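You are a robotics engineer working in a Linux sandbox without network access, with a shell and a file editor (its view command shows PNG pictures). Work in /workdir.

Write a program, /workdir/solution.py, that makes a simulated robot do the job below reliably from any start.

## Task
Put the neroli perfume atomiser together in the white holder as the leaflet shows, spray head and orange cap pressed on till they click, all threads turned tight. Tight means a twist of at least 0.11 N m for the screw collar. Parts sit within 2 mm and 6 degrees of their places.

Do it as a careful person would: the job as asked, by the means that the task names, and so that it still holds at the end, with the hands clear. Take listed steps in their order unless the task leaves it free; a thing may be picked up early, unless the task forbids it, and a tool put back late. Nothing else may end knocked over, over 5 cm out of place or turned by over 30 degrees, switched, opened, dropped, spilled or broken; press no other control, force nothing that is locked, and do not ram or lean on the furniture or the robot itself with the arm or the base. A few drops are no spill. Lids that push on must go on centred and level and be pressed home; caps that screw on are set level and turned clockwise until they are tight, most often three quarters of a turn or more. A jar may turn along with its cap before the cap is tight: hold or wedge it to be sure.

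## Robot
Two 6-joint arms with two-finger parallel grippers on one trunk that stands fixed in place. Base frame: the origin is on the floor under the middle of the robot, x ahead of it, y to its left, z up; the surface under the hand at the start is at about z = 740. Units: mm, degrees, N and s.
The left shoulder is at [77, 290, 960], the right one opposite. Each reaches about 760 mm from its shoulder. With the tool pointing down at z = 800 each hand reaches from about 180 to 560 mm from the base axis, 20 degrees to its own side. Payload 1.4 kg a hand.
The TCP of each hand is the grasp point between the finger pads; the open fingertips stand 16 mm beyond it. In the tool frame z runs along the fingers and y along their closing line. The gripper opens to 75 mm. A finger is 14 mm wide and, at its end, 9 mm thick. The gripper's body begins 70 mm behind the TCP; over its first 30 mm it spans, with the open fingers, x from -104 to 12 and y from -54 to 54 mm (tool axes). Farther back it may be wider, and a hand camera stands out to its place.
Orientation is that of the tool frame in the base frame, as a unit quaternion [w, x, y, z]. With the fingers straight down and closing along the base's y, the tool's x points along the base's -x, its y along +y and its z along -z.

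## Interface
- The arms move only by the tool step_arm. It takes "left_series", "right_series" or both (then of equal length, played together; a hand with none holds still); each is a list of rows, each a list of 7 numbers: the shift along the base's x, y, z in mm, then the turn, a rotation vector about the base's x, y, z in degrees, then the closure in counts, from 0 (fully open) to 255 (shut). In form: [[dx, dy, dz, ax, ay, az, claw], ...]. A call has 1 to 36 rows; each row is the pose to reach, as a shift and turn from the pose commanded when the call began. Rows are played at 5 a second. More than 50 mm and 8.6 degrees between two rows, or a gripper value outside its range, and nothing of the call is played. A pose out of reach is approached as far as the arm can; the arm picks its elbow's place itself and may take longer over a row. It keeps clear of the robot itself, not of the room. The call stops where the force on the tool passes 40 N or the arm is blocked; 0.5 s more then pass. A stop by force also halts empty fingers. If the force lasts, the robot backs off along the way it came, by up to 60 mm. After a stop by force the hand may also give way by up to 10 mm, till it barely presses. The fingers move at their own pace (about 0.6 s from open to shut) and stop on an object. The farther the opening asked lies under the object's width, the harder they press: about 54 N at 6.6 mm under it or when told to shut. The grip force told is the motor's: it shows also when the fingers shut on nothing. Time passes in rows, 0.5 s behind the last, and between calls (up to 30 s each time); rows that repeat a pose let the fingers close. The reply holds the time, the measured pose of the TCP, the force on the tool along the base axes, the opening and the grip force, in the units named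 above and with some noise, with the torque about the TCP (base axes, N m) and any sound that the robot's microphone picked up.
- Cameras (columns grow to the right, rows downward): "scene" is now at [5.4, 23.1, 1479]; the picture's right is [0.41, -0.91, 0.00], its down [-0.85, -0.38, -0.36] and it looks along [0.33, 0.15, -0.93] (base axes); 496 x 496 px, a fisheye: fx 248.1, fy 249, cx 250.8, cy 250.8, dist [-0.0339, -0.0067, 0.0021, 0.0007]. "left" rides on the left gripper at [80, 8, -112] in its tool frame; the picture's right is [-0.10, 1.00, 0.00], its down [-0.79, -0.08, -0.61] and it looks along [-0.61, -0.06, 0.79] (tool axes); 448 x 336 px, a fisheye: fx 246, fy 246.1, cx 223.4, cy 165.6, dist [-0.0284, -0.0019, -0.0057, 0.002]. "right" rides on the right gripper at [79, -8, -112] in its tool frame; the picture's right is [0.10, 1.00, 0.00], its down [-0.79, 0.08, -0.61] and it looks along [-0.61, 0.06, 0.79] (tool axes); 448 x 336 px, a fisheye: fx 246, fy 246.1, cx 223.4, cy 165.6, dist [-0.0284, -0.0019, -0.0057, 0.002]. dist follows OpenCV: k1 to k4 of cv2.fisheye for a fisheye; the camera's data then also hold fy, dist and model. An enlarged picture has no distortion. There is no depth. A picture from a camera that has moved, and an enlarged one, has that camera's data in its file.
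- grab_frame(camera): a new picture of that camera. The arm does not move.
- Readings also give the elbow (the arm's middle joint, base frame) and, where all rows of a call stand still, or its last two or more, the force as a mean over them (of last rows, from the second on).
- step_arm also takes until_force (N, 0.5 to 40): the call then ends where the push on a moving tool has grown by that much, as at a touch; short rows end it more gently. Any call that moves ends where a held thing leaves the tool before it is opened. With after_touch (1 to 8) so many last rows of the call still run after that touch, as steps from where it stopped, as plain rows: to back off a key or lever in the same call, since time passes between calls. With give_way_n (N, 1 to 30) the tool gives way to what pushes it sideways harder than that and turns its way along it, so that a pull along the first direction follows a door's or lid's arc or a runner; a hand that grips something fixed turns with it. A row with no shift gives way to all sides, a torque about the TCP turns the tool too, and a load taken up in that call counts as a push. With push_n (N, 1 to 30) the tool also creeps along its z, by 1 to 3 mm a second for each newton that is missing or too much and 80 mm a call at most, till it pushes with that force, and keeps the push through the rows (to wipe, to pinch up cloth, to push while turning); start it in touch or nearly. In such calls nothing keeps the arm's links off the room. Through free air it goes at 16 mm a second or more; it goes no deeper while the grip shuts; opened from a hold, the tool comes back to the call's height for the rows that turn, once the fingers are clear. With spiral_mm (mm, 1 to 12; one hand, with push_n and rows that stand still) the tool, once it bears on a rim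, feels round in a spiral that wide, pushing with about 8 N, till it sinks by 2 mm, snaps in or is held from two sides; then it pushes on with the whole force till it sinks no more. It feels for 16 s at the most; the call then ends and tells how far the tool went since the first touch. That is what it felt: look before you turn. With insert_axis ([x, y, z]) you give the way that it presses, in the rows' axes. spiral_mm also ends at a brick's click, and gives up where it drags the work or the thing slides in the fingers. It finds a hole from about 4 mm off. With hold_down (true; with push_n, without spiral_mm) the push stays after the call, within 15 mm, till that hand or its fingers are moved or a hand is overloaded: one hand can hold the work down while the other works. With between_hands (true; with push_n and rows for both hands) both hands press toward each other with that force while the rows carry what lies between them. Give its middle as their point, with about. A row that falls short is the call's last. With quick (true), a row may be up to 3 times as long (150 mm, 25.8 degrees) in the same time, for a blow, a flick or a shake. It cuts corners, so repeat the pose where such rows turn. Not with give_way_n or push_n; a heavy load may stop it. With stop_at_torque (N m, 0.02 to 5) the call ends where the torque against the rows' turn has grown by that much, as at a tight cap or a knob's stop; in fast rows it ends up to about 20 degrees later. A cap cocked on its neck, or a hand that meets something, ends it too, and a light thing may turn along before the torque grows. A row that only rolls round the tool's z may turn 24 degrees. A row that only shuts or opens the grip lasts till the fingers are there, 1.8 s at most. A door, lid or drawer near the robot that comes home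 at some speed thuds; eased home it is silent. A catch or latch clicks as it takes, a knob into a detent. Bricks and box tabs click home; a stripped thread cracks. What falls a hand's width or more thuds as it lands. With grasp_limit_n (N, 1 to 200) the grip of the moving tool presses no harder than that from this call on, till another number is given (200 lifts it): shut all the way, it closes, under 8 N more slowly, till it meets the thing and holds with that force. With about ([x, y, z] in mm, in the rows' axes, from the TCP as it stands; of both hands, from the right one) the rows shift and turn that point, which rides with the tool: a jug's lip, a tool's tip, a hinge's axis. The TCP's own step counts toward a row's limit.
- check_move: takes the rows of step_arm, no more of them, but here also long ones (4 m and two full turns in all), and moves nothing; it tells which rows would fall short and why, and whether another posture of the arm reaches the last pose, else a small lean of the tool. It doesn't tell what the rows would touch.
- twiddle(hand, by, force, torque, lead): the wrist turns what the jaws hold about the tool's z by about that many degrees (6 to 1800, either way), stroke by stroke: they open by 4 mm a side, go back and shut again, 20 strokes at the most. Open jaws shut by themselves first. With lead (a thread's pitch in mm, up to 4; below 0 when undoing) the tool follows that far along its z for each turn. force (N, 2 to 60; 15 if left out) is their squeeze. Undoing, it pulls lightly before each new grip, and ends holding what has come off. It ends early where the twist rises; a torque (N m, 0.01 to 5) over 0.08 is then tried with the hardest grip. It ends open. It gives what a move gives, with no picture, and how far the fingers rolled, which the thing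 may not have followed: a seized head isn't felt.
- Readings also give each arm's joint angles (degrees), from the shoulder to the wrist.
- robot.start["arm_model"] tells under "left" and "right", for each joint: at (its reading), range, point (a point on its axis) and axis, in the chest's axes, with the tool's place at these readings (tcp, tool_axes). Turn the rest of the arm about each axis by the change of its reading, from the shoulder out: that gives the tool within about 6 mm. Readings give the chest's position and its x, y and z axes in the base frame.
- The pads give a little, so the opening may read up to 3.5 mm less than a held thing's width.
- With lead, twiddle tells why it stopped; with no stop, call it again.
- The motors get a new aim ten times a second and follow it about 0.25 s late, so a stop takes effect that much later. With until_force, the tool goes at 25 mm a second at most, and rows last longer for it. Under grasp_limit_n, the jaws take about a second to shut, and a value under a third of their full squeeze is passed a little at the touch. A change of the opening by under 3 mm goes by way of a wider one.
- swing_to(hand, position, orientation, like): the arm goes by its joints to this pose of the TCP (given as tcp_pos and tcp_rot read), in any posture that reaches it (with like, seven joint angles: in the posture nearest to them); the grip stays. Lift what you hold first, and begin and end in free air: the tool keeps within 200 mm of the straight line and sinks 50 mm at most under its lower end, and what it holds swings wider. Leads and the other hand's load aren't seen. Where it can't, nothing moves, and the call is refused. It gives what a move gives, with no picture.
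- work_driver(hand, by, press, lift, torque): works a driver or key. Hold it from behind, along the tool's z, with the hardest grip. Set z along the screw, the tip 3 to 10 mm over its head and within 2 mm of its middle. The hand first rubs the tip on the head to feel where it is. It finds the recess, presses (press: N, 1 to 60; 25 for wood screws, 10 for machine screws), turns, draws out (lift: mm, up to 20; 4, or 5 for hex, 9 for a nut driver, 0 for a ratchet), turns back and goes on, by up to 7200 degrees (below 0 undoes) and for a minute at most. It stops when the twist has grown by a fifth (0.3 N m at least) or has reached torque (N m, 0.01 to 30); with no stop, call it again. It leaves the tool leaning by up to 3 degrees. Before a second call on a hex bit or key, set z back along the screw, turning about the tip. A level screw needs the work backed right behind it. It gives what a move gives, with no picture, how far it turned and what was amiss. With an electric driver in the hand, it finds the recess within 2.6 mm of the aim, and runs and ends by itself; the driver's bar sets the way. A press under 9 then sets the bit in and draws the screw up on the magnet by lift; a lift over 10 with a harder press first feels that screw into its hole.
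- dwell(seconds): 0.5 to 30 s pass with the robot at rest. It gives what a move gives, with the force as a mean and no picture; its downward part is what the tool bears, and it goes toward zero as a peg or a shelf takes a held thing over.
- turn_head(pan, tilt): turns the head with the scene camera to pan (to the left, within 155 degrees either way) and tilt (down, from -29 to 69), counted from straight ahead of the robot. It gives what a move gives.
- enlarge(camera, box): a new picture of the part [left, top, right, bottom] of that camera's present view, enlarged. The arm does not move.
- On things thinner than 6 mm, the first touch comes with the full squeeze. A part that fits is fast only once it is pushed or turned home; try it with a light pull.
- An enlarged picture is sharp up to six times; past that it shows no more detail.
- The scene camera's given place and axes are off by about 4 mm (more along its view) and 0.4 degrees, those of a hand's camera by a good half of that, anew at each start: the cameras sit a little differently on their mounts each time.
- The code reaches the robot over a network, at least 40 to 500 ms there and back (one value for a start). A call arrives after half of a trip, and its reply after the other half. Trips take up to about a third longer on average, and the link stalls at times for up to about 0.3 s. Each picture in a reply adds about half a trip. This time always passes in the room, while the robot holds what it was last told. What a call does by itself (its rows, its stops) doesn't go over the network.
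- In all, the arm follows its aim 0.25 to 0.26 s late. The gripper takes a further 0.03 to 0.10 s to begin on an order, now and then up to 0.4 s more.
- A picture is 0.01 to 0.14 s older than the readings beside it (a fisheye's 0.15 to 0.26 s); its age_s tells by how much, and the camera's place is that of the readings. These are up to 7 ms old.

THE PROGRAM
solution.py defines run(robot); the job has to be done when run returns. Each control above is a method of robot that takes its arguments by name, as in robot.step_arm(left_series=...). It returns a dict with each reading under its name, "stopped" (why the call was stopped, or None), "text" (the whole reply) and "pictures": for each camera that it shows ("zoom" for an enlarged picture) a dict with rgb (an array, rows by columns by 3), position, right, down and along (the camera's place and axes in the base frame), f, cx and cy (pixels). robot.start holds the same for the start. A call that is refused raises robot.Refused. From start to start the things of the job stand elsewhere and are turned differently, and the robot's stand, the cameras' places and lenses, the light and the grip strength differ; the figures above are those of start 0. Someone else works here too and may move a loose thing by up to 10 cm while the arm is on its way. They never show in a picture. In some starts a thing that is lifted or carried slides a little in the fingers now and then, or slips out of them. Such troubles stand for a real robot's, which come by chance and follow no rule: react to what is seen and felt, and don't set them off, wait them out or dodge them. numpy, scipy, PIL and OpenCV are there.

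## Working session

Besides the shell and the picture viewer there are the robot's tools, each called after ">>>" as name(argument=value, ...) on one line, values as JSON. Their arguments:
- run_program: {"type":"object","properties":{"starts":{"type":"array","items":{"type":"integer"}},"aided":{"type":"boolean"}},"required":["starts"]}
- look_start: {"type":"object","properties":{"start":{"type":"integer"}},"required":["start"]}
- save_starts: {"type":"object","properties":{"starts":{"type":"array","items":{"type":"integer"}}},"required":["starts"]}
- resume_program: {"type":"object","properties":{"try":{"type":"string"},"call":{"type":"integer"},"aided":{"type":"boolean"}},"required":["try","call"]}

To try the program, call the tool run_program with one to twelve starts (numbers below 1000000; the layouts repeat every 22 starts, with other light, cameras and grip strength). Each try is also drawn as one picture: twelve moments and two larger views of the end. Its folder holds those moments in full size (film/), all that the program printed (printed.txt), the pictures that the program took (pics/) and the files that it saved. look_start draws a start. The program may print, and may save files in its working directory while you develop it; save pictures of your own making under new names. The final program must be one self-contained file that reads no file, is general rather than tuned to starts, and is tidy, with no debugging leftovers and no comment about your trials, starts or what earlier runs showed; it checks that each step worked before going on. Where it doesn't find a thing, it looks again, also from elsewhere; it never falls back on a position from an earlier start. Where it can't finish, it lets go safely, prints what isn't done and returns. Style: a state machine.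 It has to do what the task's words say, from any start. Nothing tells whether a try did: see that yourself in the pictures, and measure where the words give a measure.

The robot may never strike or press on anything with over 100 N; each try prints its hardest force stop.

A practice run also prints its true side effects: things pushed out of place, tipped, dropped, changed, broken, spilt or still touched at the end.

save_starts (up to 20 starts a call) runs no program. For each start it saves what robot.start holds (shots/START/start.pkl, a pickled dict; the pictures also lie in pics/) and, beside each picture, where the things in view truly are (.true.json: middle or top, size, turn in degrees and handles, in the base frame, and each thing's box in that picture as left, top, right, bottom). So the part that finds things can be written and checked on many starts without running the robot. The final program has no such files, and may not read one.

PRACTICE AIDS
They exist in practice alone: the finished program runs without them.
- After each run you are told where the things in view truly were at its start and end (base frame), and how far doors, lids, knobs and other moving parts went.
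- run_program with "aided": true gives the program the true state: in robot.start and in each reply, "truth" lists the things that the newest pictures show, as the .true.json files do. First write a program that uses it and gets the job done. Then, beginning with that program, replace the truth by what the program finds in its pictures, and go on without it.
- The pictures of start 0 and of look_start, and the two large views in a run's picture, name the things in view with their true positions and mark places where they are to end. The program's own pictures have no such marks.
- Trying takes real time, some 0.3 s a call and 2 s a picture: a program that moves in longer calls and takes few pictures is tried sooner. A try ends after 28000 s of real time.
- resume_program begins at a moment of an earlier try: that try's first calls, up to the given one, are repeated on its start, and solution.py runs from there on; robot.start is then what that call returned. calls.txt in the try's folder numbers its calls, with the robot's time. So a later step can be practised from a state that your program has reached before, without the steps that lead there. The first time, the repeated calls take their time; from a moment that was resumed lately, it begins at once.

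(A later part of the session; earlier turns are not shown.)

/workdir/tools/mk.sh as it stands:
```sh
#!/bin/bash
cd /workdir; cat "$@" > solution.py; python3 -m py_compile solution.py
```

```bash
cd /workdir; cat src/f_hand.py src/g_plan.py
```

```text
# ---------------------------------------------------------------- a hand: where it truly is, its moves, its camera

class Trouble(Exception):
    """A step did not come out as it should."""


class Slipped(Trouble):
    """The fingers no longer hold the part as they took it."""


class Hopeless(Exception):
    """The job can't be finished."""


def claw_for(width):
    return float(np.clip(255 * (1 - width / 75), 0, 255))


def way_between(side, start, end, shares):
    """Poses on a way that sweeps round the arm's base and keeps the wrist's roll inside its range."""
    base = arm_base(side)
    parts = []
    for tool in (start, end):
        bearing = heading(tool[:3, 3] - base)
        yaw = wrap(heading(tool[:3, 1]) - 90 - bearing)
        parts.append((np.r_[turn(-Z * bearing) @ (tool[:3, 3] - base), bearing, yaw], turn(-Z * (bearing + yaw)) @ tool[:3, :3]))
    (first, first_rest), (last, last_rest) = parts
    rest = turn_vector(last_rest @ first_rest.T)
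    poses = []
    for share in shares:
        *place, bearing, yaw = first + share * (last - first)
        poses.append(pose(base + turn(Z * bearing) @ place, turn(Z * (bearing + yaw)) @ turn(share * rest) @ first_rest))
    return poses


def gap_between(a, b):
    """Distance (mm) and angle (degrees) between two poses."""
    return np.linalg.norm(a[:3, 3] - b[:3, 3]), np.linalg.norm(turn_vector(a[:3, :3] @ b[:3, :3].T))


class Hand:
    """One arm. A Kalman filter, fed by its camera, tracks how far the tool lies from its readings."""

    # Joint offsets, shift and turn of the arm's base, shift and turn of the tool, and errors that come and go.
    SIGMAS = np.r_[[1.3] * 6, 9, 9, 3, 0.4, 0.4, 0.8, [1.5] * 3, [0.4] * 3, [1.2] * 3, [0.3] * 3]
    # By how many degrees each joint trails its command.
    FRICTION = np.array([0.17, 0.32, 0.24, 0.2, 0.1, 0.12])
    # The torque (N m) that a joint gives for each degree it trails.
    STIFFNESS = np.radians([80, 80, 80, 10, 10, 10])

    def __init__(self, robot, side):
        self.robot, self.side = robot, side
        self.errors, self.spread = np.zeros(24), variances(*self.SIGMAS)
        self.reading = self.held = self.grip = self.held_width = None
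        self.note(robot.start)
        self.command, self.claw, self.push = self.reading, 0.0, 0.0
        self.sag, self.drag = np.zeros(6), np.zeros(6)
        self.lens = Picture(robot.start["pictures"][side])
        self.given_mount = self.mount = inverse(self.reading) @ self.lens.pose
        self.calibrated = self.anchored = False

    def note(self, reply):
        w, x, y, z = reply[self.side + "_tcp_rot"]
        self.moved_to(pose(reply[self.side + "_tcp_pos"], Rotation.from_quat([x, y, z, w]).as_matrix()))
        self.width, self.grip_force = reply[self.side + "_width"], reply[self.side + "_grip_force"]
        self.force = np.array(reply[self.side + "_contact_force"], float)
        self.torque = np.array(reply[self.side + "_torque"], float)
        return reply

    def swing(self, reading):
        x, y, z, w = Rotation.from_matrix(reading[:3, :3]).as_quat().tolist()
        self.note(self.robot.swing_to(hand=self.side, position=reading[:3, 3].tolist(), orientation=[w, x, y, z]))
        self.command = reading

    def moved_to(self, reading):
        if self.reading is not None:
            distance, angle = gap_between(reading, self.reading)
            keep = np.r_[np.ones(18), np.full(6, np.exp(-(distance + 3 * angle) / 120))]
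            self.errors = keep * self.errors
            self.spread = self.spread * np.outer(keep, keep) + np.diag((1 - keep ** 2) * self.SIGMAS ** 2)
        self.reading = reading

    def effects(self, reading):
        """The shift and turn of the tool, in the base's axes, that each error causes."""
        lever = adjoint(pose(reading[:3, 3] - arm_base(self.side)))
        return np.c_[joint_effects(self.side, reading), lever, np.kron(np.eye(2), reading[:3, :3]), np.eye(6)]

    @property
    def tool(self):
        error = self.effects(self.reading) @ self.errors
        return pose(self.reading[:3, 3] + error[:3], turn(error[3:]) @ self.reading[:3, :3])

    def reading_at(self, tool):
        reading = tool
        for _ in range(3):
            error = self.effects(reading) @ self.errors
            reading = pose(tool[:3, 3] - error[:3], turn(-error[3:]) @ tool[:3, :3])
        return reading

    def play(self, readings, push=None, **options):
        """Go through these poses, given as the readings would tell them.

        Each joint's command leads by its sag, its friction and what makes the tool push down by so many newtons.
        Without a push the hand is in free air, and its sag is learnt from where it comes to rest.
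        """
        start, last, rows = self.command, self.reading, []
        pushes = np.interp(np.arange(len(readings)), [-1, min(3, len(readings) - 1)], [self.push, push or 0])
        for goal, self.push in zip(readings, pushes):
            joints = joint_effects(self.side, goal)
            share = np.clip(joint_turns(joints, last, goal) / 0.2, -1, 1)
            self.drag, last = self.drag + np.abs(share) * (np.sign(share) * self.FRICTION - self.drag), goal
            load = -self.push * np.degrees(joints[2]) / 1000 / self.STIFFNESS
            self.command = with_joints_turned(self.side, goal, self.sag + self.drag + load)
            rows.append([*(self.command[:3, 3] - start[:3, 3]), *turn_vector(self.command[:3, :3] @ start[:3, :3].T), self.claw])
        reply = self.note(self.robot.step_arm(**{self.side + "_series": np.array(rows).tolist()}, **options))
        if "commanded pose is now the measured one" in reply["text"]:
            self.command, self.push, self.drag = self.reading, 0.0, np.zeros(6)
        elif push is None:
            lag = self.drag + joint_turns(joints, self.reading, last)
            self.drag = np.clip(lag, -self.FRICTION, self.FRICTION)
            self.sag = np.clip(self.sag + 0.7 * (lag - self.drag), -2.5, 2.5)
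        if self.held and (self.grip_force < 2 or abs(self.width - self.held_width) > 2.5):
            raise Slipped(f"the {self.held.name} slipped in the fingers")
        return reply

    def follow(self, tools, **options):
        return self.play([self.reading_at(tool) for tool in tools], **options)

    def stay(self, push=None, **options):
        return self.play([self.reading] * (2 + int(abs(self.push - (push or 0)) / 3)), push, **options)

    def move(self, goal, pace=40.0, **options):
        """Move smoothly to a true pose, by at most pace mm a row."""
        end = self.reading_at(goal)
        probe = way_between(self.side, self.reading, end, np.linspace(0, 1, 7))
        steps = np.array([gap_between(a, b) for a, b in zip(probe, probe[1:])]).max(axis=0) * 6
        count = int(1.5 * max(steps[0] / pace, steps[1] / 7.0)) + 1
        shares = np.arange(1, count + 1) / count
        readings = way_between(self.side, self.reading, end, shares ** 2 * (3 - 2 * shares))
        reply = self.play(readings[:24], **options)
        return reply if reply["stopped"] or count <= 24 else self.move(goal, pace, **options)

    def reach(self, goal, within=3.0, pace=40.0, tries=4):
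        """Move through free air till the tool is so near the goal; its height counts half, and a degree as 1.5 mm."""
        for _ in range(tries):
            miss = np.linalg.norm((goal[:3, 3] - self.tool[:3, 3]) * (1, 1, 0.5))
            if max(miss, 1.5 * gap_between(goal, self.tool)[1]) < within:
                return
            reply = self.move(goal, pace)
            if reply["stopped"]:
                raise Trouble(f"the {self.side} hand was stopped on its way")

    def lower(self, goal, step=6.0):
        """Go straight down to the goal in short steps that take out sideways errors; whether it got there."""
        stalls = 0
        for _ in range(int((self.tool[2, 3] - goal[2, 3]) / step) + 9):
            above = self.tool[2, 3] - goal[2, 3]
            if above < 1.0:
                return True
            reply = self.move(raised(goal, max(0, above - step)), pace=6, push=1.5 * stalls, until_force=12)
            stalls = stalls + 1 if above - (self.tool[2, 3] - goal[2, 3]) < 0.25 * min(step, above) else 0
            if reply["stopped"] or stalls > 1:
                break
        return False

    def lift(self, height):
        """Go straight up, slowly at first."""
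        start = self.tool
        for done in np.r_[np.arange(10, height - 5, 22), height]:
            self.move(raised(start, done), pace=8)

    def open(self, width):
        self.held = None
        if self.push:
            self.stay(push=0)
        self.claw = claw_for(width)
        self.play([self.reading] * 3, push=0)

    def shut(self, squeeze):
        self.claw = claw_for(0)
        self.play([self.reading] * 3, push=0, grasp_limit_n=squeeze)
        for _ in range(3):
            if self.grip_force < 0.5 * squeeze:
                self.stay(push=0)

    def picture(self, points, margin):
        """An enlarged picture around these points of the camera's frame, or None if they are out of view."""
        pixels = self.lens.project(points)
        size = np.array([self.lens.width, self.lens.height])
        spare = margin * self.lens.focal[0] / np.linalg.norm(points, axis=1).min()
        low, high = np.maximum(pixels.min(axis=0) - spare, 0), np.minimum(pixels.max(axis=0) + spare, size)
        if (high - low).min() < 12:
            return None
        half = np.clip((high - low).max() / 2, 40, size.min() / 2)
        middle = np.clip((low + high) / 2, half, size - half)
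        box = [int(value) for value in (*(middle - half), *(middle + half))]
        picture = Picture(self.robot.enlarge(camera=self.side, box=box)["pictures"]["zoom"])
        self.moved_to(picture.pose @ inverse(self.given_mount))
        return picture

    def calibrate(self):
        """Find the camera's true place on the hand from the outline of the open fingers."""
        outline, given = finger_outline(self.width), inverse(self.given_mount)
        picture = self.picture(carry(given, np.array(outline.lines).reshape(-1, 3)), 3)
        frames = [given @ pose(depth * unit(self.given_mount[:3, 3])) for depth in (-6, -3, 0, 3, 6)]
        spread = adjoint(given) @ variances(2.5, 2.5, 2.5, 0.3, 0.3, 0.3) @ adjoint(given).T
        fits = [fit_shape([picture], outline, frame, near(given, spread), reaches=(5, 3, 2, 2))
                for frame in search_shape(picture, outline, frames, 8, count=2)]
        best = max(fits, key=lambda fit: fit.support)
        self.calibrated = best.support > 0.5
        if self.calibrated:
            self.mount = inverse(best.frame)

    def blockers(self, places, thing):
        """All that may hide the thing from the camera."""
        from_tool = inverse(self.mount)
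        from_base = inverse(self.tool @ self.mount)
        found = [(FINGER_SOLIDS[sign], from_tool @ pose(Y * sign * self.width / 2), 1.0) for sign in (-1, 1)]
        found += [(other.shape, from_base @ place, 0.8) for other, place in places.items() if other not in (thing, self.held)]
        if self.held not in (None, thing):
            found.append((self.held.shape, from_tool @ self.grip, 1.0))
        return found

    def learn(self, slope, before, change, information):
        """Update the filter from a fit that moved a thing by change, whose covariance was before."""
        gain = self.spread @ slope.T @ np.linalg.inv(before)
        after = np.linalg.inv(np.linalg.inv(before) + information)
        self.errors = self.errors + gain @ change
        self.spread = self.spread - gain @ (before - after) @ gain.T

    def look_at(self, thing, places, doubt, picture=None, least=0.45):
        """Fit a thing that stands near its known place, with that covariance; its place, or None if it isn't seen."""
        def expected():
            slope = -adjoint(pose(-self.tool[:3, 3]) @ places[thing]) @ self.effects(self.reading)
            before = slope @ self.spread @ slope.T + doubt
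            return inverse(self.tool @ self.mount) @ places[thing], slope, before
        frame, slope, before = expected()
        window = float(np.clip(3 * np.sqrt(np.linalg.eigvalsh(before[:3, :3]).max()), 4, 40))
        picture = picture or self.picture(carry(frame, thing.corners()), window)
        if picture is None:
            return None
        frame, slope, before = expected()
        fit = best_fit(picture, thing, frame, before, window, self.blockers(places, thing))
        if fit.support < least:
            return None
        self.learn(slope, before, twist_of(inverse(frame) @ fit.frame), fit.information)
        return self.tool @ self.mount @ fit.frame

    def look_at_held(self, places, picture=None, least=0.45):
        """Measure how the held thing sits in the fingers; whether it was seen there."""
        frame = inverse(self.mount) @ self.grip
        picture = picture or self.picture(carry(frame, self.held.corners()), 6)
        spread = adjoint(self.grip) @ variances(2.5, 0.8, 3, 1.2, 4, 1.2) @ adjoint(self.grip).T
        fit = best_fit(picture, self.held, frame, spread, 7, self.blockers(places, self.held))
        if fit.support >= least:
            self.grip = self.mount @ fit.frame
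        return fit.support >= least


def best_fit(picture, thing, frame, spread, window, blockers):
    """Search for the thing around a pose with this covariance and fit it there."""
    prior = near(frame, spread)
    span = min(2.5 * np.sqrt(spread[5, 5]), thing.period / 2) if thing.period else 0
    frames = [frame @ upright(0 * Z, yaw) for yaw in 4 * np.arange(-int(span / 4), int(span / 4) + 1)]
    fits = [fit_shape([picture], thing.shape, start, prior, blockers, (6, 4, 3, 2, 2))
            for start in [frame] + search_shape(picture, thing.shape, frames, window, blockers, count=3, blur=2.5)]
    return max(fits, key=lambda fit: fit.support - 0.005 * np.square(prior(fit.frame)).sum())


# ---------------------------------------------------------------- choosing a hand and a grip

LEANS = (0, 8, 15, 22, 29, 35, 40, 45)
CARRY_Z = 868.0
SPARE = 8.0


def tool_on(thing, place, yaw, lean):
    """The tool's pose that grips the upright thing at this place."""
    axes = hand_axes(yaw, lean)
    lowest = min((axes @ (x, 0, FINGER_TIP_Z))[2] for x in (FINGER_NEAR_X, FINGER_LEVELS[0][1]))
    pad = axes @ (1 + lean / 30, 0, FINGER_TIP_Z - thing.pad_depth)
    return pose(place[:3, 3] + (-pad[0], -pad[1], thing.tip_height - lowest), axes)


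def grip_width(thing, place, yaw):
    if not thing.period:
        return thing.grip_width
    return 2 * thing.half_size[int(abs(wrap(yaw - heading(place[:3, 0]), 180)) < 45)]


class Clearance:
    """How high things stand around each spot of the table, within a few margins."""

    MARGINS = (2, 6, 12, 22)

    def __init__(self, others, places):
        heights = others.copy()
        for thing, place in places.items():
            for block in blocks_of(thing):
                points = carry(place, block)
                mask = cv2.fillConvexPoly(np.zeros(heights.shape, np.uint8), cv2.convexHull(cell_of(points)[:, ::-1].astype(np.int32)), 1)
                heights = np.maximum(heights, mask * np.float32(points[:, 2].max()))
        self.maps = np.array([cv2.dilate(heights, disc(margin / CELL)) for margin in self.MARGINS])

    def gaps(self, points):
        """For each margin, the least height of these points over what is below them."""
        cells = cell_of(points)
        return (points[:, 2] - self.maps[:, cells[:, 0], cells[:, 1]]).min(axis=1)

    def cost(self, tool, width):
        return float(np.array([100, 12, 3, 0.7]) @ (self.gaps(carry(tool, hand_points(width))) < 1.5))

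    def hidden_share(self, eye, points):
        """The share of the points that things on the table hide from the eye."""
        rays = points[:, None] + (eye - points)[:, None] * np.linspace(0.04, 0.9, 30)[None, :, None]
        cells = cell_of(rays)
        return float((rays[..., 2] < self.maps[0][cells[..., 0], cells[..., 1]] - 1).any(axis=1).mean())


def posture_cost(side, tools):
    room = min(posture(side, tool)[2] for tool in tools)
    return 60 / room if room > 3 else 100 - room


def best_yaw(hand, thing, place, lean, yaws, clearance, lift, seen):
    """The cheapest of these yaws for a hand that leans so, and its cost."""
    bearing = heading(place[:3, 3] - arm_base(hand.side))
    options = []
    for yaw in yaws:
        tool = tool_on(thing, place, yaw, lean)
        cost = posture_cost(hand.side, [tool, raised(tool, lift)]) + (wrap(yaw - bearing) / 70) ** 2
        if cost < 100:
            cost += clearance.cost(tool, grip_width(thing, place, yaw) + 2 * SPARE)
            cost += 8 * clearance.hidden_share(carry(raised(tool, 15), hand.mount[:3, 3]), seen)
        options.append((cost, yaw))
    return min(options)


def plan_grip(hands, part, places, others):
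    """The hand, its lean and its yaws for taking the part and for fitting it."""
    place, seat = places[part], raised(places[HOLDER], part.seat)
    rest = {thing: where for thing, where in places.items() if thing is not part}
    at_pick = Clearance(others, rest)
    at_seat = Clearance(others, {thing: where for thing, where in rest.items() if thing not in PARTS[:PARTS.index(part)]})
    foot = carry(place, part.corners() * (0.9, 0.9, 0) + Z * part.span[1] / 3)
    rim = carry(places[HOLDER], HOLDER.corners()[4:] + 2 * Z)
    options = []
    for hand, lean in itertools.product(hands, LEANS):
        for turns, extra in (((90, 270), 0), ((0, 180), 4)) if part.period else ((range(0, 360, 12), 0),):
            pick = best_yaw(hand, part, place, lean, heading(place[:3, 0]) + np.array(turns), at_pick,
                            max(part.span[1], -part.span[0]) + 15, foot)
            fit = best_yaw(hand, part, seat, lean, heading(seat[:3, 0]) + np.array(turns), at_seat, part.entry - part.seat + 15, rim)
            options.append((pick[0] + fit[0] + ((lean - 15) / 16) ** 2 + extra, hand, lean, pick[1], fit[1]))
    return min(options, key=lambda option: option[0])


def stroke_yaws(hand, place, lean, first, clearance):
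    """The yaws, clockwise from the first, through which the hand can turn the collar."""
    yaws = []
    for yaw in first - np.arange(0, 151, 6):
        tool = tool_on(COLLAR, place, yaw, lean)
        if posture(hand.side, hand.reading_at(tool))[2] < 14 or clearance.cost(tool, 40) > 10:
            break
        yaws.append(yaw)
    return yaws


def plan_strokes(hand, place, clearance):
    """The lean and the yaws of a long stroke for screwing the collar."""
    bearing = heading(place[:3, 3] - arm_base(hand.side))
    options = [(lean, stroke_yaws(hand, place, lean, bearing + first, clearance))
               for lean in LEANS[1:] for first in (75, 60, 45, 30, 15, 0)]
    return max(options, key=lambda option: len(option[1]) - option[0] / 4)
```

```bash
cd /workdir; cat src/h_job.py exp/dev.py exp/r2.py; cat tools/lg.sh tools/dev.sh
```

```text
# ---------------------------------------------------------------- the job

PARKED = {"left": pose((150, 480, 1020), hand_axes(60)), "right": pose((110, -490, 1020), hand_axes(-75))}
FIXED = variances(0.01, 0.01, 0.01, 0.01, 0.01, 0.01)
TIGHT = 0.17


def standing(sideways, yaw):
    """The covariance of a thing that stands on the table."""
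    return variances(sideways, sideways, 0.3, 0.1, 0.1, yaw)


class Job:
    """The state machine. Each state is a method that returns the name of the next."""

    def __init__(self, robot):
        self.robot = robot
        self.hands = [Hand(robot, side) for side in SIDES]
        self.lookout = Lookout(robot)
        self.todo = list(PARTS)
        self.places, self.others = {}, None
        self.hand = self.lean = self.pick_yaw = self.fit_yaw = None
        self.attempts = collections.Counter()

    @property
    def part(self):
        return self.todo[0]

    @property
    def fitted(self):
        return [part for part in PARTS if part not in self.todo]

    def attempt(self, what, limit):
        """Count a try at something for the present part; how many there were before."""
        self.attempts[self.part, what] += 1
        if self.attempts[self.part, what] > limit:
            raise Hopeless(f"{limit} tries to {what} the {self.part.name} failed")
        return self.attempts[self.part, what] - 1

    def clearance(self, *without):
        return Clearance(self.others, {thing: place for thing, place in self.places.items() if thing not in without})

    # ---- moves

    def travel(self, goal, within=3.0):
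        """Go to the goal, over all that stands in the way."""
        hand = self.hand
        points = hand_points(round(hand.width))
        if hand.held:
            points = np.r_[points, carry(hand.grip, hand.held.corners())]
        clearance, start = self.clearance(hand.held), hand.tool
        far = gap_between(start, goal)[0] > 200 and not hand.held
        level = 0.0
        for tool in way_between(hand.side, start, goal, np.linspace(0, 1, 25)):
            placed = carry(tool, points)
            lack = max(min(8 - clearance.gaps(placed)[2], CARRY_Z + 15 - placed[:, 2].min()), far * (CARRY_Z - placed[:, 2].min()))
            if lack > 0:
                level = max(level, tool[2, 3] + lack)
        if level > min(start[2, 3], goal[2, 3]):
            for tool in (start, goal):
                hand.reach(raised(tool, max(0, level - tool[2, 3])), within=3.5, tries=2)
        hand.reach(goal, within)

    def park(self):
        if self.hand is not None:
            self.travel(PARKED[self.hand.side], within=25)
        self.hand = None

    def view_pose(self, tool):
        """The pose back along the fingers from this one, with the fingertips at carrying height."""
        return tool @ pose(Z * max(CARRY_Z + 20 - tool[2, 3], 40) / tool[2, 2])

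    def aligned(self, height, shift=(0, 0)):
        """The tool's pose that holds the part upright on the axis of the work, this high over the holder."""
        hand, holder = self.hand, self.places[HOLDER]
        axes = hand_axes(self.fit_yaw, self.lean)
        axes = turn_between(axes @ hand.grip[:3, 2], Z) @ axes
        if self.part.period:
            axes = turn(Z * wrap(heading(holder[:3, 0]) - heading(axes @ hand.grip[:3, 0]), 180)) @ axes
        axis = self.places[PUMP if self.part in (COLLAR, HEAD) else HOLDER][:2, 3] + shift
        return pose(np.r_[axis, holder[2, 3] + height] - axes @ hand.grip[:3, 3], axes)

    # ---- looks

    def see_holder(self, picture=None):
        if self.hand.look_at(HOLDER, self.places, FIXED, picture) is None:
            raise Trouble("the holder isn't seen")

    def see_work(self):
        """Measure the held part and the work below it; the part's height over the holder."""
        hand, part = self.hand, self.part
        self.see_holder()
        points = carry(hand.grip, part.corners())
        if part in (COLLAR, HEAD):
            points = np.r_[points, carry(inverse(hand.tool) @ self.places[PUMP], PUMP.corners() * (1, 1, 0) + 5 * Z)]
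        picture = hand.picture(carry(inverse(hand.mount), points), 6)
        if not hand.look_at_held(self.places, picture):
            raise Slipped(f"the {part.name} isn't seen in the fingers")
        if part in (COLLAR, HEAD):
            pump = hand.look_at(PUMP, self.places, variances(0.6, 0.6, 0.2, 0.2, 0.2, 0.1), picture)
            if pump is not None:
                self.places[PUMP] = upright((*pump[:2, 3], self.places[PUMP][2, 3]))
        return (hand.tool @ hand.grip)[2, 3] - self.places[HOLDER][2, 3]

    def see_fitted(self):
        """How high over the holder the part sits on the work, or None if it isn't seen there."""
        self.see_holder()
        place = self.hand.look_at(self.part, self.places, variances(0.5, 0.5, 3, 0.7, 0.7, 0.7), least=0.4)
        if place is None:
            return None
        self.places[self.part][2, 3] = place[2, 3]
        return place[2, 3] - self.places[HOLDER][2, 3]

    def find(self, part, middles):
        """Look closely at these spots for the part; whether it was found."""
        known = {thing: place for thing, place in self.places.items() if thing is not STAND or part is not PUMP}
        best = (None, 0.33, None)
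        for middle in middles:
            picture = self.lookout.close_up(middle)
            best = max(best, (*locate(picture, part, middle, known, 22 if part is FLASK else 12), picture), key=lambda found: found[1])
            if best[1] > 0.55:
                break
        place, _, picture = best
        self.places.pop(part, None)
        if place is not None:
            if part is PUMP:
                self.places[STAND] = locate(picture, STAND, place[:3, 3], self.places, 4)[0]
            self.places[part] = place
        return place is not None

    # ---- states

    def start(self):
        for hand in self.hands:
            hand.swing(PARKED[hand.side])
        holder = self.lookout.find_holder()
        if holder is None:
            raise Hopeless("the white holder isn't seen")
        self.places[HOLDER] = holder
        return "survey"

    def survey(self):
        self.attempt("find", 6)
        self.park()
        self.lookout.face(self.places[HOLDER][:3, 3])
        missing = [part for part in self.todo
                   if part not in self.places or not self.find(part, [self.places[part][:3, 3] + Z * part.span[1] / 2])]
        if missing:
            overview = self.lookout.overview()
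            for part in missing:
                self.find(part, overview.candidates(part, self.places[HOLDER][:3, 3]))
            self.others = overview.heights(self.places)
        return "plan" if self.part in self.places else "search"

    def search(self):
        raise Hopeless(f"the {self.part.name} isn't seen")

    def plan(self):
        cost, self.hand, self.lean, self.pick_yaw, self.fit_yaw = plan_grip(self.hands, self.part, self.places, self.others)
        log('plan', cost, self.hand.side, self.lean, self.pick_yaw, self.fit_yaw)
        return "approach" if self.hand.anchored else "anchor"

    def anchor(self):
        """A hand's first look is at its own fingers and at the holder, which ties its readings to the table."""
        hand = self.hand
        self.attempt("get ready for", 4)
        if hand.width < 70:
            hand.open(75)
        self.travel(self.view_pose(tool_on(COLLAR, self.places[HOLDER], self.fit_yaw, self.lean)), within=10)
        hand.calibrate()
        log('mount', hand.calibrated, twist_of(hand.mount @ inverse(hand.given_mount)))
        self.see_holder()
        hand.anchored = True
        return "approach"

    def approach(self):
        hand, part = self.hand, self.part
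        self.attempt("approach", 8)
        if hand.width < 70:
            hand.open(75)
        self.travel(self.view_pose(tool_on(part, self.places[part], self.pick_yaw, self.lean)), within=10)
        for doubt in (standing(8, 8), standing(2, 2)):
            place = hand.look_at(part, self.places, doubt)
            if place is None:
                del self.places[part]
                return "survey"
            place = upright((*place[:2, 3], TABLE_Z + part.foot), heading(place[:3, 0]))
            if part is PUMP:
                self.places[STAND][:2, 3] = place[:2, 3]
            if part.period:
                self.pick_yaw += wrap(heading(place[:3, 0]) - self.pick_yaw, 90)
            self.places[part] = place
            self.travel(raised(tool_on(part, place, self.pick_yaw, self.lean), part.span[1] - part.tip_height + 10), within=2.5)
        return "grasp"

    def grasp(self):
        hand, part, place = self.hand, self.part, self.places[self.part]
        width = grip_width(part, place, self.pick_yaw)
        hand.open(width + 2 * SPARE)
        goal = tool_on(part, place, self.pick_yaw, self.lean)
        hand.lower(goal)
        log('at grasp', twist_of(inverse(goal) @ hand.tool))
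        if hand.tool[2, 3] > goal[2, 3] + 4:
            raise Trouble(f"the fingers met something beside the {part.name}")
        hand.shut(part.squeeze)
        if not -3.5 < hand.width - width < 1.6:
            raise Trouble(f"the fingers didn't close on the {part.name}")
        hand.held, hand.grip, hand.held_width = part, inverse(hand.tool) @ place, hand.width
        hand.grip[1, 3] = 0
        if not hand.look_at_held(self.places):
            raise Trouble(f"the {part.name} isn't seen in the fingers")
        return "carry"

    def carry(self):
        self.hand.lift(14 - self.part.span[0])
        self.travel(self.aligned(self.part.entry + 12))
        self.see_work()
        return "insert"

    def insert(self):
        hand, part = self.hand, self.part
        before = self.attempt("insert", 10)
        shift = turn(Z * (self.fit_yaw + 144 * before))[:2, 0] * 0.25 * before
        hand.reach(self.aligned(part.entry + 4, shift), within=1.2, pace=10, tries=3)
        self.see_work()
        log('hover', twist_of(inverse(self.places[HOLDER]) @ hand.tool @ hand.grip))
        hand.reach(self.aligned(part.entry + 3, shift), within=1.2, pace=10, tries=2)
        hand.lower(self.aligned(part.seat - 5, shift), step=5)
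        hand.stay(push=1)
        height = self.see_work()
        log('inserted', twist_of(inverse(self.places[HOLDER]) @ hand.tool @ hand.grip), 'pump', twist_of(inverse(self.places[HOLDER]) @ self.places.get(PUMP, np.eye(4)))[:2])
        if height > part.caught:
            return "insert"
        self.places[part] = raised(self.places[HOLDER], height)
        return {COLLAR: "screw", HEAD: "press", CAP: "press"}.get(part, "release")

    def stroke(self, yaws):
        """Turn the gripped collar clockwise through these yaws; whether the twist rose."""
        hand, start, axis = self.hand, self.hand.tool, self.places[COLLAR][:3, 3]
        reply = hand.follow([about(axis, turn(Z * (yaw - yaws[0]))) @ start for yaw in yaws], push=3, stop_at_torque=0.13)
        return bool(reply["stopped"]) or hand.torque[2] > TIGHT

    def tighten(self):
        """Turn on by a few degrees at a time till the twist is tight; the highest twist held."""
        hand, axis, most = self.hand, self.places[COLLAR][:3, 3], 0.0
        tool = hand.tool
        for _ in range(10):
            tool = about(axis, turn(-Z * 3.5)) @ tool
            hand.follow([tool] * 4, push=2)
            most = max(most, hand.torque[2])
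            if most > TIGHT + 0.04:
                break
        return most

    def screw(self):
        hand, place = self.hand, self.places[COLLAR]
        hand.held = None
        clearance = self.clearance(*self.fitted, COLLAR)
        lean, yaws = plan_strokes(hand, place, clearance)
        log('strokes', lean, yaws[0], yaws[-1])
        now = stroke_yaws(hand, place, self.lean, self.fit_yaw, clearance) or [self.fit_yaw]
        for _ in range(24):
            risen = self.stroke(now)
            twist_held = self.tighten() if risen else 0.0
            hand.open(40)
            height = self.see_fitted()
            log('stroke', risen, twist_held, height, self.robot.truth.get('screw collar', {}).get('yaw'), self.robot.truth.get('screw collar', {}).get('centre'))
            if twist_held > TIGHT and height is not None and height < COLLAR.seat + 1.5:
                return "release"
            yaw = heading(hand.tool[:3, 1]) - 90
            back = wrap(yaws[0] - yaw - 60) + 60
            shares = np.linspace(0, 1, int(np.hypot(back, lean - self.lean) / 7) + 3)[1:]
            hand.follow([tool_on(COLLAR, place, yaw + back * share, self.lean + (lean - self.lean) * share) for share in shares])
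            self.lean, now = lean, yaws
            hand.reach(tool_on(COLLAR, place, yaws[0], lean), within=2, tries=2)
            hand.shut(COLLAR.squeeze)
        raise Hopeless("the collar doesn't get tight")

    def press(self):
        hand, part = self.hand, self.part
        start = hand.reading
        for push in (7, 12, 17, 22):
            reply = hand.play([start] * 5, push=push)
            if "snap" in reply["text"] or "click" in reply["text"] or reply["stopped"]:
                break
        heard = "snap" in reply["text"] or "click" in reply["text"]
        hand.stay(push=1)
        log('pressed', push, heard)
        return "release" if heard else "insert"

    def release(self):
        hand, part = self.hand, self.part
        hand.open(min(hand.width + 2 * SPARE, 75))
        hand.lift(part.span[1] - part.tip_height + 12)
        height = self.see_fitted()
        log('placed', part.name, height)
        if height is None or abs(height - part.seat) > 2:
            log('NOT SEATED')
        self.todo.pop(0)
        return "survey" if self.todo else "finish"

    def regain(self):
        """Let go of whatever is left between the fingers, and look for the part afresh."""
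        hand = self.hand
        if hand is not None:
            hand.open(min(hand.width + 2 * SPARE, 75) if hand.width > 10 else 40)
            hand.lift(max(CARRY_Z + 20 - hand.tool[2, 3], 20))
        return "survey"

    def finish(self):
        self.park()
        return None


# ======================= dev overlay (never in the final program)
import pickle, io, time, traceback, os
np.set_printoptions(precision=1,suppress=True,linewidth=200)
_LOG=[None]; T0=time.time()
def log(*a):
    if _LOG[0] is None: _LOG[0]=open('log.txt','w')
    print(*a,file=_LOG[0],flush=True)
class Rec:
    def __init__(s,robot,n=0):
        s.r=robot; s.start=robot.start; s.Refused=robot.Refused; s.n=n; s.f=open('rec.pkl','wb'); s.tag=None; s.truth={}
        s.put('start',{},robot.start)
    def put(s,name,kw,r):
        d={k:v for k,v in r.items() if k!='pictures'}
        d['pictures']={c:{k:v for k,v in p.items() if k!='rgb'} for c,p in r.get('pictures',{}).items()}
        for t in r.get('truth',[]) or []: s.truth[t['name']]=t
        pickle.dump(dict(n=s.n,name=name,kw=kw,r=d,tag=s.tag),s.f); s.f.flush()
        if name in('step_arm','twiddle','dwell'):
            for h in('left','right'):
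                if h+'_series' in kw or kw.get('hand')==h:
                    rows=kw.get(h+'_series',[[]]); o={k:v for k,v in kw.items() if 'series' not in k}
                    extra=[l for l in r['text'].split('\n') if not l.startswith(('left_','right_','chest','clock','head pan')) and 'joints allow' not in l and 'stops so far' not in l]
                    log(f"  {s.n} {h[0]} {len(rows)}x{np.array(rows[-1])} {o or ''} -> {np.array(r[h+'_tcp_pos'])} F{np.array(r[h+'_contact_force'])} T{r[h+'_torque']} w{r[h+'_width']} g{r[h+'_grip_force']}",*extra)
    def __getattr__(s,name):
        def f(**kw):
            s.n+=1
            r=getattr(s.r,name)(**kw); s.put(name,kw,r); return r
        return f
REC=[None]
def overlay(P,shape,frame,blockers,text,name):
    im=(255*(P.rgb/255.)**0.7).astype(np.uint8); sc=1.5
    im=cv2.resize(im,None,fx=sc,fy=sc,interpolation=cv2.INTER_CUBIC)
    for u,v in visible_edges(P,shape,frame,blockers,spacing=5)[1]: cv2.circle(im,(int(((u+.5)*sc-.5)*16),int(((v+.5)*sc-.5)*16)),14,(0,255,0),-1,cv2.LINE_AA,4)
    if P.width==448: im=im[::-1,::-1].copy()
    cv2.putText(im,text,(3,20),0,.7,(255,255,0),2,cv2.LINE_AA)
    k=0
    while os.path.exists(f'ov_{REC[0].n:03d}_{k}.jpg'): k+=1
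    cv2.imwrite(f'ov_{REC[0].n:03d}_{k}.jpg',im[:,:,::-1])
_best_fit=best_fit
def best_fit(picture,thing,frame,spread,window,blockers,*a,**k):
    fit=_best_fit(picture,thing,frame,spread,window,blockers,*a,**k)
    d=twist_of(inverse(frame)@fit.frame)
    log(f'  {REC[0].n} fit {thing.name} s={fit.support:.2f} n={fit.count} d={d} sig={np.sqrt(np.diag(spread))} f={picture.focal[0]:.0f} dist={np.linalg.norm(frame[:3,3]):.0f}')
    overlay(picture,thing.shape,fit.frame,blockers,f'{REC[0].n} {thing.name} {fit.support:.2f}',thing.name)
    with open('fits.pkl','ab') as f: _Pk(f).dump(dict(n=REC[0].n,thing=thing.name,frame=frame,fit=fit.frame,support=fit.support,spread=spread,window=window,tag=REC[0].tag,
        pic=dict(rgb=picture.rgb.astype(np.uint8),position=picture.pose[:3,3],right=picture.pose[:3,0],down=picture.pose[:3,1],along=picture.pose[:3,2],f=picture.focal[0],cx=picture.centre[0],cy=picture.centre[1]),blockers=blockers))
    return fit
def _names():
    d={}
    for k,v in globals().items():
        if isinstance(v,Thing): d[id(v)]=k; d[id(v.shape)]=k+'.shape'
        elif isinstance(v,type) and v.__module__==Thing.__module__: d[id(v)]=k
    for s in(-1,1): d[id(FINGER_SOLIDS[s])]=f'FINGER_SOLIDS[{s}]'
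    d[id(REC[0])]='REC[0]'
    return d
class _Pk(pickle.Pickler):
    def __init__(s,f): super().__init__(f); s.names=_names()
    def persistent_id(s,o): return s.names.get(id(o))
class _Un(pickle.Unpickler):
    def persistent_load(s,p): return eval(p,globals())
def checkpoint(job,state):
    import gzip
    log(f'== {REC[0].n} {state} {job.part.name if job.todo else 0} t={time.time()-T0:.0f}'); REC[0].tag=state
    with gzip.open(f'ck_{REC[0].n:03d}_{state}.pk','wb',1) as f: _Pk(f).dump(job)
def restore(path):
    import gzip
    return _Un(gzip.open(path,'rb')).load()
NAMES={FLASK:'neroli flask',PUMP:'spray pump',COLLAR:'screw collar',HEAD:'spray head',CAP:'perfume overcap',STAND:'pump holder'}
_locate=locate
def locate(picture,thing,middle,known,*a,**k):
    place,worth=_locate(picture,thing,middle,known,*a,**k)
    t=REC[0].truth.get(NAMES.get(thing))
    log(f'  {REC[0].n} locate {thing.name} at {middle[:2]} ->',None if place is None else (place[:2,3],round(heading(place[:3,0]))),f'{worth:.2f}',t and (t['centre'],t['yaw'],t['tilt']))
    with open('locs.pkl','ab') as f: _Pk(f).dump(dict(n=REC[0].n,thing=thing,middle=middle,known=known,place=place,worth=worth,truth=t,args=a,
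        pic=dict(rgb=picture.rgb.astype(np.uint8),position=picture.pose[:3,3],right=picture.pose[:3,0],down=picture.pose[:3,1],along=picture.pose[:3,2],f=picture.focal[0],cx=picture.centre[0],cy=picture.centre[1])))
    return place,worth
ORBIT=True
def orbit(job):
    hand,part=job.hand,job.part; REC[0].tag='orbit '+part.name
    hand.open(75); top=job.places[part]
    b=heading(top[:3,3]-arm_base(hand.side))
    for yaw,lean in ((-85,15),(-45,30),(0,8),(0,38),(45,30),(85,15)):
        t=raised(tool_on(part,top,b+yaw,lean),part.span[1]-part.tip_height+14)
        if posture(hand.side,t)[2]<10: continue
        hand.reach(t,within=8); z=job.places[part][2,3]; job.see_fitted(); job.places[part][2,3]=z
def run(robot):
    REC[0]=robot=Rec(robot)
    job=Job(robot); state='start'
    try:
        while state:
            checkpoint(job,state)
            try:
                was=state; part=job.todo and job.part; state=getattr(job,state)()
                if ORBIT and was=='release': job.todo.insert(0,part); orbit(job); job.todo.pop(0)
            except Trouble as e: log('TROUBLE',e); print(robot.n,e); state='regain'
    except Hopeless as e: print(robot.n,'HOPELESS',e); log('HOPELESS',e)
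    except Exception: print(traceback.format_exc()[-700:])
#!/bin/bash
# lg.sh run [from] [to] : compact log
d=$(ls -d /workdir/runs/$1* | head -1)
awk -v a=${2:-0} -v b=${3:-99999} '{ if ($1 ~ /^[0-9]+$/) n=$1; else if ($1=="==") n=$2; if (n>=a && n<=b) print }' $d/log.txt | sed -E "s/np.float64\(([-0-9.]{1,6})[0-9]*\)/\1/g; s/ +/ /g; s/\[ /[/g; s/ \]/]/g; s/'until_force'/uf/; s/; the commanded pose is now the measured one//; s/([0-9]\.[0-9]{2})[0-9]+/\1/g"
#!/bin/bash
cd /workdir; tools/mk.sh src/[a-h]_*.py exp/dev.py "$@"
```

```bash
cd /workdir; tools/lg.sh 013_start6 | head -120; ls runs/013_start6 | head -60; echo ------; tools/lg.sh 013_start0 | head -60; cat runs/013_start0/printed.txt | tail -30
```

```text
== 0 start flask t=0
 10 locate white holder at [140. -538.] -> (array([152.3, -544.]), 107) 0.24 None
 12 locate white holder at [464. -352.] -> (array([468.9, -353.1]), 45) 0.81 None
== 12 survey flask t=24
 18 locate flask at [472. -274.] -> (array([466.9, -270.5]), 57) 0.58 ([454.0, -268.0, 780.0], -126.0, 0)
 19 locate pump at [140. -434.] -> (array([137.5, -428.]), 24) 0.34 ([572.0, -272.0, 797.0], -146.0, 0)
 20 locate pump at [584. -274.] -> (array([586.4, -274.]), -3) 0.72 ([572.0, -272.0, 797.0], -146.0, 0)
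 20 locate pump stand at [586.4 -274.] -> (array([586.5, -274.4]), 34) 0.92 ([572.0, -272.0, 781.0], -146.0, 0)
 21 locate collar at [426. -222.] -> (array([428.5, -223.8]), -10) 0.59 ([417.0, -222.0, 748.0], -5.0, 0)
 22 locate spray head at [636. -268.] -> None 0.00 ([319.0, -222.0, 747.0], 121.0, 0)
 23 locate spray head at [324. -222.] -> (array([329.9, -224.7]), 14) 0.90 ([319.0, -222.0, 747.0], 121.0, 0)
 24 locate orange cap at [318. -460.] -> (array([317.6, -459.3]), 30) 0.90 ([306.0, -455.0, 761.0], 60.0, 0)
== 24 plan flask t=55
plan 2.15 right 15 326.61 315.35
== 24 anchor flask t=57
 25 r 20x[340.9 157.3 -132.9 -13.2 -7.7 30.2 0.] -> [448.9 -333.8 888.] F[-2.3 -0.5 -0.5] T[0.04, 0.0, 0.02] w74.8 g0.1
mount True [1.9 -0.1 -0. -0.1 0.1 0.1]
 27 fit white holder s=0.68 n=384 d=[-3.3 4.8 1.7 -0.2 -1.1 -2.5] sig=[16.3 16.1 11.9 2. 1.9 2.1] f=492 dist=249
== 27 approach flask t=67
 28 r 3x[-10.6 78.2 3.6 0.6 -1. 8.7 0.] -> [439.1 -257.2 890.9] F[-0.3 0.4 0.5] T[0.01, -0.01, 0.06] w74.8 g0.0
 29 fit flask s=0.43 n=434 d=[1.7 1.6 -0.4 -0.3 -0.1 -2.] sig=[8.2 8.2 1.6 0.7 0.8 8.] f=662 dist=272
== 29 survey flask t=72
 30 r 22x[-338.8 -230.5 131.6 12.1 8.9 -41.3 0.] -> [102.3 -483.8 1020.5] F[-0.3 0.3 -0.1] T[-0.03, 0.02, 0.0] w74.8 g0.1
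 32 locate pump at [586.4 -274.] -> (array([586. , -273.6]), 0) 0.46 ([572.0, -272.0, 797.0], -146.0, 0)
 32 locate pump stand at [586. -273.6] -> (array([586. , -274.4]), 34) 0.89 ([572.0, -272.0, 781.0], -146.0, 0)
 33 locate collar at [428.5 -223.8] -> (array([428.2, -223.8]), 0) 0.81 ([417.0, -222.0, 748.0], -5.0, 0)
 34 locate spray head at [329.9 -224.7] -> (array([329.4, -224.8]), 17) 0.88 ([319.0, -222.0, 747.0], 121.0, 0)
 35 locate orange cap at [317.6 -459.3] -> None 0.00 ([306.0, -455.0, 761.0], 60.0, 0)
 40 locate flask at [472. -274.] -> (array([466.8, -270.8]), 55) 0.60 ([454.0, -268.0, 780.0], -126.0, 0)
 41 locate orange cap at [318. -460.] -> (array([317.7, -459.4]), 34) 0.88 ([306.0, -455.0, 761.0], 60.0, 0)
== 41 plan flask t=100
plan 2.18 right 15 325.34 315.35
== 41 approach flask t=102
 42 r 22x[341.4 230.3 -133.1 -12.1 -8.7 40.2 0.] -> [440.5 -253.9 889.3] F[0. -0.5 0.4] T[0.02, 0.0, 0.01] w74.8 g0.0
 43 fit flask s=0.39 n=500 d=[1.7 1.7 -0.8 -0.1 -0. -5.7] sig=[8.3 8.3 1.9 0.7 0.9 8.] f=655 dist=271
== 43 survey flask t=111
 44 r 23x[-342.2 -231.4 133.7 11.9 8.6 -40.2 0.] -> [100.9 -486.3 1022.4] F[-1. 0. 0.2] T[-0.02, 0.03, -0.02] w74.8 g0.0
 46 locate pump at [586. -273.6] -> (array([576.1, -269.8]), 34) 0.50 ([572.0, -272.0, 797.0], -146.0, 0)
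 46 locate pump stand at [576.1 -269.8] -> (array([581.7, -268.1]), 34) 0.47 ([572.0, -272.0, 781.0], -146.0, 0)
 47 locate collar at [428.2 -223.8] -> (array([428.3, -223.8]), 16) 0.81 ([417.0, -222.0, 748.0], -5.0, 0)
 48 locate spray head at [329.4 -224.8] -> (array([329.5, -224.8]), -10) 0.91 ([319.0, -222.0, 747.0], 121.0, 0)
 49 locate orange cap at [317.7 -459.4] -> (array([317.7, -459.4]), 34) 0.88 ([306.0, -455.0, 761.0], 60.0, 0)
 54 locate flask at [472. -274.] -> (array([467. , -270.9]), 55) 0.60 ([454.0, -268.0, 780.0], -126.0, 0)
== 54 plan flask t=140
plan 2.18 right 15 325.37 315.35
== 54 approach flask t=142
 55 r 22x[342.9 231.4 -133.4 -11.9 -8.7 40.2 0.] -> [444. -255.3 889.8] F[-2.7 -1. -1.6] T[0.04, -0.03, 0.0] w74.8 g0.2
 56 fit flask s=0.39 n=424 d=[2.3 2. -1.1 -0.4 -0.2 -1.2] sig=[8.3 8.3 1.9 0.7 0.9 8.] f=647 dist=270
== 56 survey flask t=156
 57 r 23x[-342.8 -230.8 133.2 12.1 8.7 -40.2 0.] -> [100.9 -484.6 1022.] F[1. -0.6 -0.2] T[-0.05, -0.03, -0.03] w74.8 g0.1
 59 locate pump at [576.1 -269.8] -> (array([576.8, -270.1]), -9) 0.49 ([572.0, -272.0, 797.0], -146.0, 0)
 59 locate pump stand at [576.8 -270.1] -> (array([582.9, -272.3]), 26) 0.32 ([572.0, -272.0, 781.0], -146.0, 0)
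 60 locate collar at [428.3 -223.8] -> (array([428.2, -223.8]), -30) 0.80 ([417.0, -222.0, 748.0], -5.0, 0)
 61 locate spray head at [329.5 -224.8] -> (array([329.4, -224.8]), 3) 0.90 ([319.0, -222.0, 747.0], 121.0, 0)
 62 locate orange cap at [317.7 -459.4] -> (array([317.6, -459.3]), 31) 0.90 ([306.0, -455.0, 761.0], 60.0, 0)
 67 locate flask at [472. -274.] -> (array([466.9, -270.5]), 57) 0.59 ([454.0, -268.0, 780.0], -126.0, 0)
== 67 plan flask t=190
plan 2.15 right 15 326.69 315.35
== 67 approach flask t=192
 68 r 22x[342.1 231. -133.5 -12. -8.8 41.5 0.] -> [441.7 -255.8 888.9] F[2.7 -0.2 0.] T[-0.02, 0.02, 0.02] w74.8 g0.1
 69 fit flask s=0.41 n=427 d=[1.7 1.6 -1. -0.4 -0.1 -2.5] sig=[8.3 8.3 1.9 0.7 0.9 8.] f=647 dist=269
== 69 survey flask t=205
 70 r 23x[-341.8 -230.8 133.6 12. 8.8 -41.5 0.] -> [101.6 -484.6 1020.5] F[0.2 1.9 -1.2] T[-0.06, -0.02, 0.01] w74.8 g0.0
 72 locate pump at [576.8 -270.1] -> (array([576.5, -269.8]), 52) 0.53 ([572.0, -272.0, 797.0], -146.0, 0)
 72 locate pump stand at [576.5 -269.8] -> (array([582.2, -268.1]), 34) 0.48 ([572.0, -272.0, 781.0], -146.0, 0)
 73 locate collar at [428.2 -223.8] -> (array([428.2, -223.8]), 17) 0.80 ([417.0, -222.0, 748.0], -5.0, 0)
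 74 locate spray head at [329.4 -224.8] -> (array([329.4, -224.8]), 0) 0.91 ([319.0, -222.0, 747.0], 121.0, 0)
 75 locate orange cap at [317.6 -459.3] -> (array([317.6, -459.3]), 31) 0.90 ([306.0, -455.0, 761.0], 60.0, 0)
 80 locate flask at [472. -274.] -> (array([466.7, -270.7]), 55) 0.62 ([454.0, -268.0, 780.0], -126.0, 0)
== 80 plan flask t=238
plan 2.18 right 15 325.36 315.35
== 80 approach flask t=240
 81 r 22x[341.9 230.4 -133.5 -12. -8.7 40.1 0.] -> [439.2 -255.6 889.6] F[-0.3 -0.5 0.] T[0.01, 0.05, 0.01] w74.8 g0.1
 82 fit flask s=0.39 n=434 d=[1.5 1.3 -1.2 -0.4 0. -1.] sig=[8.3 8.3 1.9 0.7 0.9 8.] f=663 dist=271
== 82 survey flask t=251
 83 r 22x[-342.4 -231.7 134. 11.8 8.8 -40.1 0.] -> [101.1 -484.9 1022.2] F[-0.4 0.9 -0.3] T[0.01, -0.04, -0.02] w74.8 g0.1
 85 locate pump at [576.5 -269.8] -> (array([586.4, -274.]), -7) 0.77 ([572.0, -272.0, 797.0], -146.0, 0)
 85 locate pump stand at [586.4 -274.] -> (array([586.4, -274.4]), 34) 0.91 ([572.0, -272.0, 781.0], -146.0, 0)
 86 locate collar at [428.2 -223.8] -> (array([428.2, -223.8]), 22) 0.68 ([417.0, -222.0, 748.0], -5.0, 0)
 87 locate spray head at [329.4 -224.8] -> (array([329.6, -224.8]), 14) 0.71 ([319.0, -222.0, 747.0], 121.0, 0)
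 88 locate orange cap at [317.6 -459.3] -> (array([317.6, -459.4]), 32) 0.89 ([306.0, -455.0, 761.0], 60.0, 0)
 93 locate flask at [472. -274.] -> (array([467.2, -271.]), 55) 0.58 ([454.0, -268.0, 780.0], -126.0, 0)
== 93 plan flask t=278
plan 2.19 right 15 325.27 315.35
== 93 approach flask t=279
 94 r 22x[344.2 231.4 -133.9 -11.9 -8.8 40. 0.] -> [445. -255.7 891.] F[-0.3 0.6 -0.1] T[0.01, -0.03, -0.04] w74.8 g0.1
 95 fit flask s=0.41 n=423 d=[1. 0.9 -1.5 -0.3 0.3 1.5] sig=[8.3 8.3 1.9 0.7 0.8 8.] f=649 dist=270
== 95 survey flask t=294
HOPELESS 6 tries to find the flask failed
calls.txt
ck_000_start.pk
ck_012_survey.pk
ck_024_anchor.pk
ck_024_plan.pk
ck_027_approach.pk
ck_029_survey.pk
ck_041_approach.pk
ck_041_plan.pk
ck_043_survey.pk
ck_054_approach.pk
ck_054_plan.pk
ck_056_survey.pk
ck_067_approach.pk
ck_067_plan.pk
ck_069_survey.pk
ck_080_approach.pk
ck_080_plan.pk
ck_082_survey.pk
ck_093_approach.pk
ck_093_plan.pk
ck_095_survey.pk
film
film.png
fits.pkl
locs.pkl
log.txt
ov_027_0.jpg
ov_029_0.jpg
ov_043_0.jpg
ov_056_0.jpg
ov_069_0.jpg
ov_082_0.jpg
ov_095_0.jpg
pics
printed.txt
rec.pkl
solution.py
------
== 0 start flask t=0
 10 locate white holder at [140. -540.] -> (array([139.3, -520.4]), 106) 0.24 None
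 12 locate white holder at [466. 30.] -> (array([468.8, 29.3]), 90) 0.84 None
== 12 survey flask t=27
 18 locate flask at [560. 56.] -> (array([560.9, 65.2]), 41) 0.48 ([563.0, 60.0, 780.0], 51.0, 0)
 19 locate flask at [544. 322.] -> (array([569.6, 341.9]), 33) 0.25 ([563.0, 60.0, 780.0], 51.0, 0)
 20 locate flask at [780. -312.] -> (array([807. , -327.5]), 156) 0.33 ([563.0, 60.0, 780.0], 51.0, 0)
 21 locate flask at [580. -396.] -> (array([603.5, -415.7]), 144) 0.49 ([563.0, 60.0, 780.0], 51.0, 0)
 22 locate pump at [422. 208.] -> (array([432.1, 208.1]), -16) 0.63 ([434.0, 204.0, 797.0], -115.0, 0)
 22 locate pump stand at [432.1 208.1] -> (array([431.8, 208.5]), 65) 0.82 ([434.0, 204.0, 781.0], -115.0, 0)
 23 locate collar at [410. 74.] -> (array([413.2, 73.7]), -8) 0.90 ([414.0, 69.0, 748.0], -117.0, 0)
 24 locate spray head at [454. -264.] -> (array([452.1, -263.]), -13) 0.96 ([453.0, -268.0, 747.0], -108.0, 0)
 25 locate orange cap at [524. -198.] -> (array([521.7, -197.2]), -19) 0.82 ([522.0, -202.0, 761.0], -14.0, 0)
== 25 plan flask t=67
plan 12.17 right 35 323.69 90.12
== 25 anchor flask t=69
(goal, pace)
  File "solution.py", line 835, in move
    reply = self.play(readings[:24], **options)
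  File "solution.py", line 810, in play
    reply = self.note(self.robot.step_arm(**{self.side + "_series": np.array(rows).tolist()}, **options))
                      ~~~~~~~~~~~~~~~~~~~^^^^^^^^^^^^^^^^^^^^^^^^^^^^^^^^^^^^^^^^^^^^^^^^^^^^^^^^^^^^^^^
  File "solution.py", line 1410, in f
    r=getattr(s.r,name)(**kw); s.put(name,kw,r); return r
    return self._answer()
           ~~~~~~~~~~~~^^
Refused: row 1 steps farther than a row can; nothing moved
```

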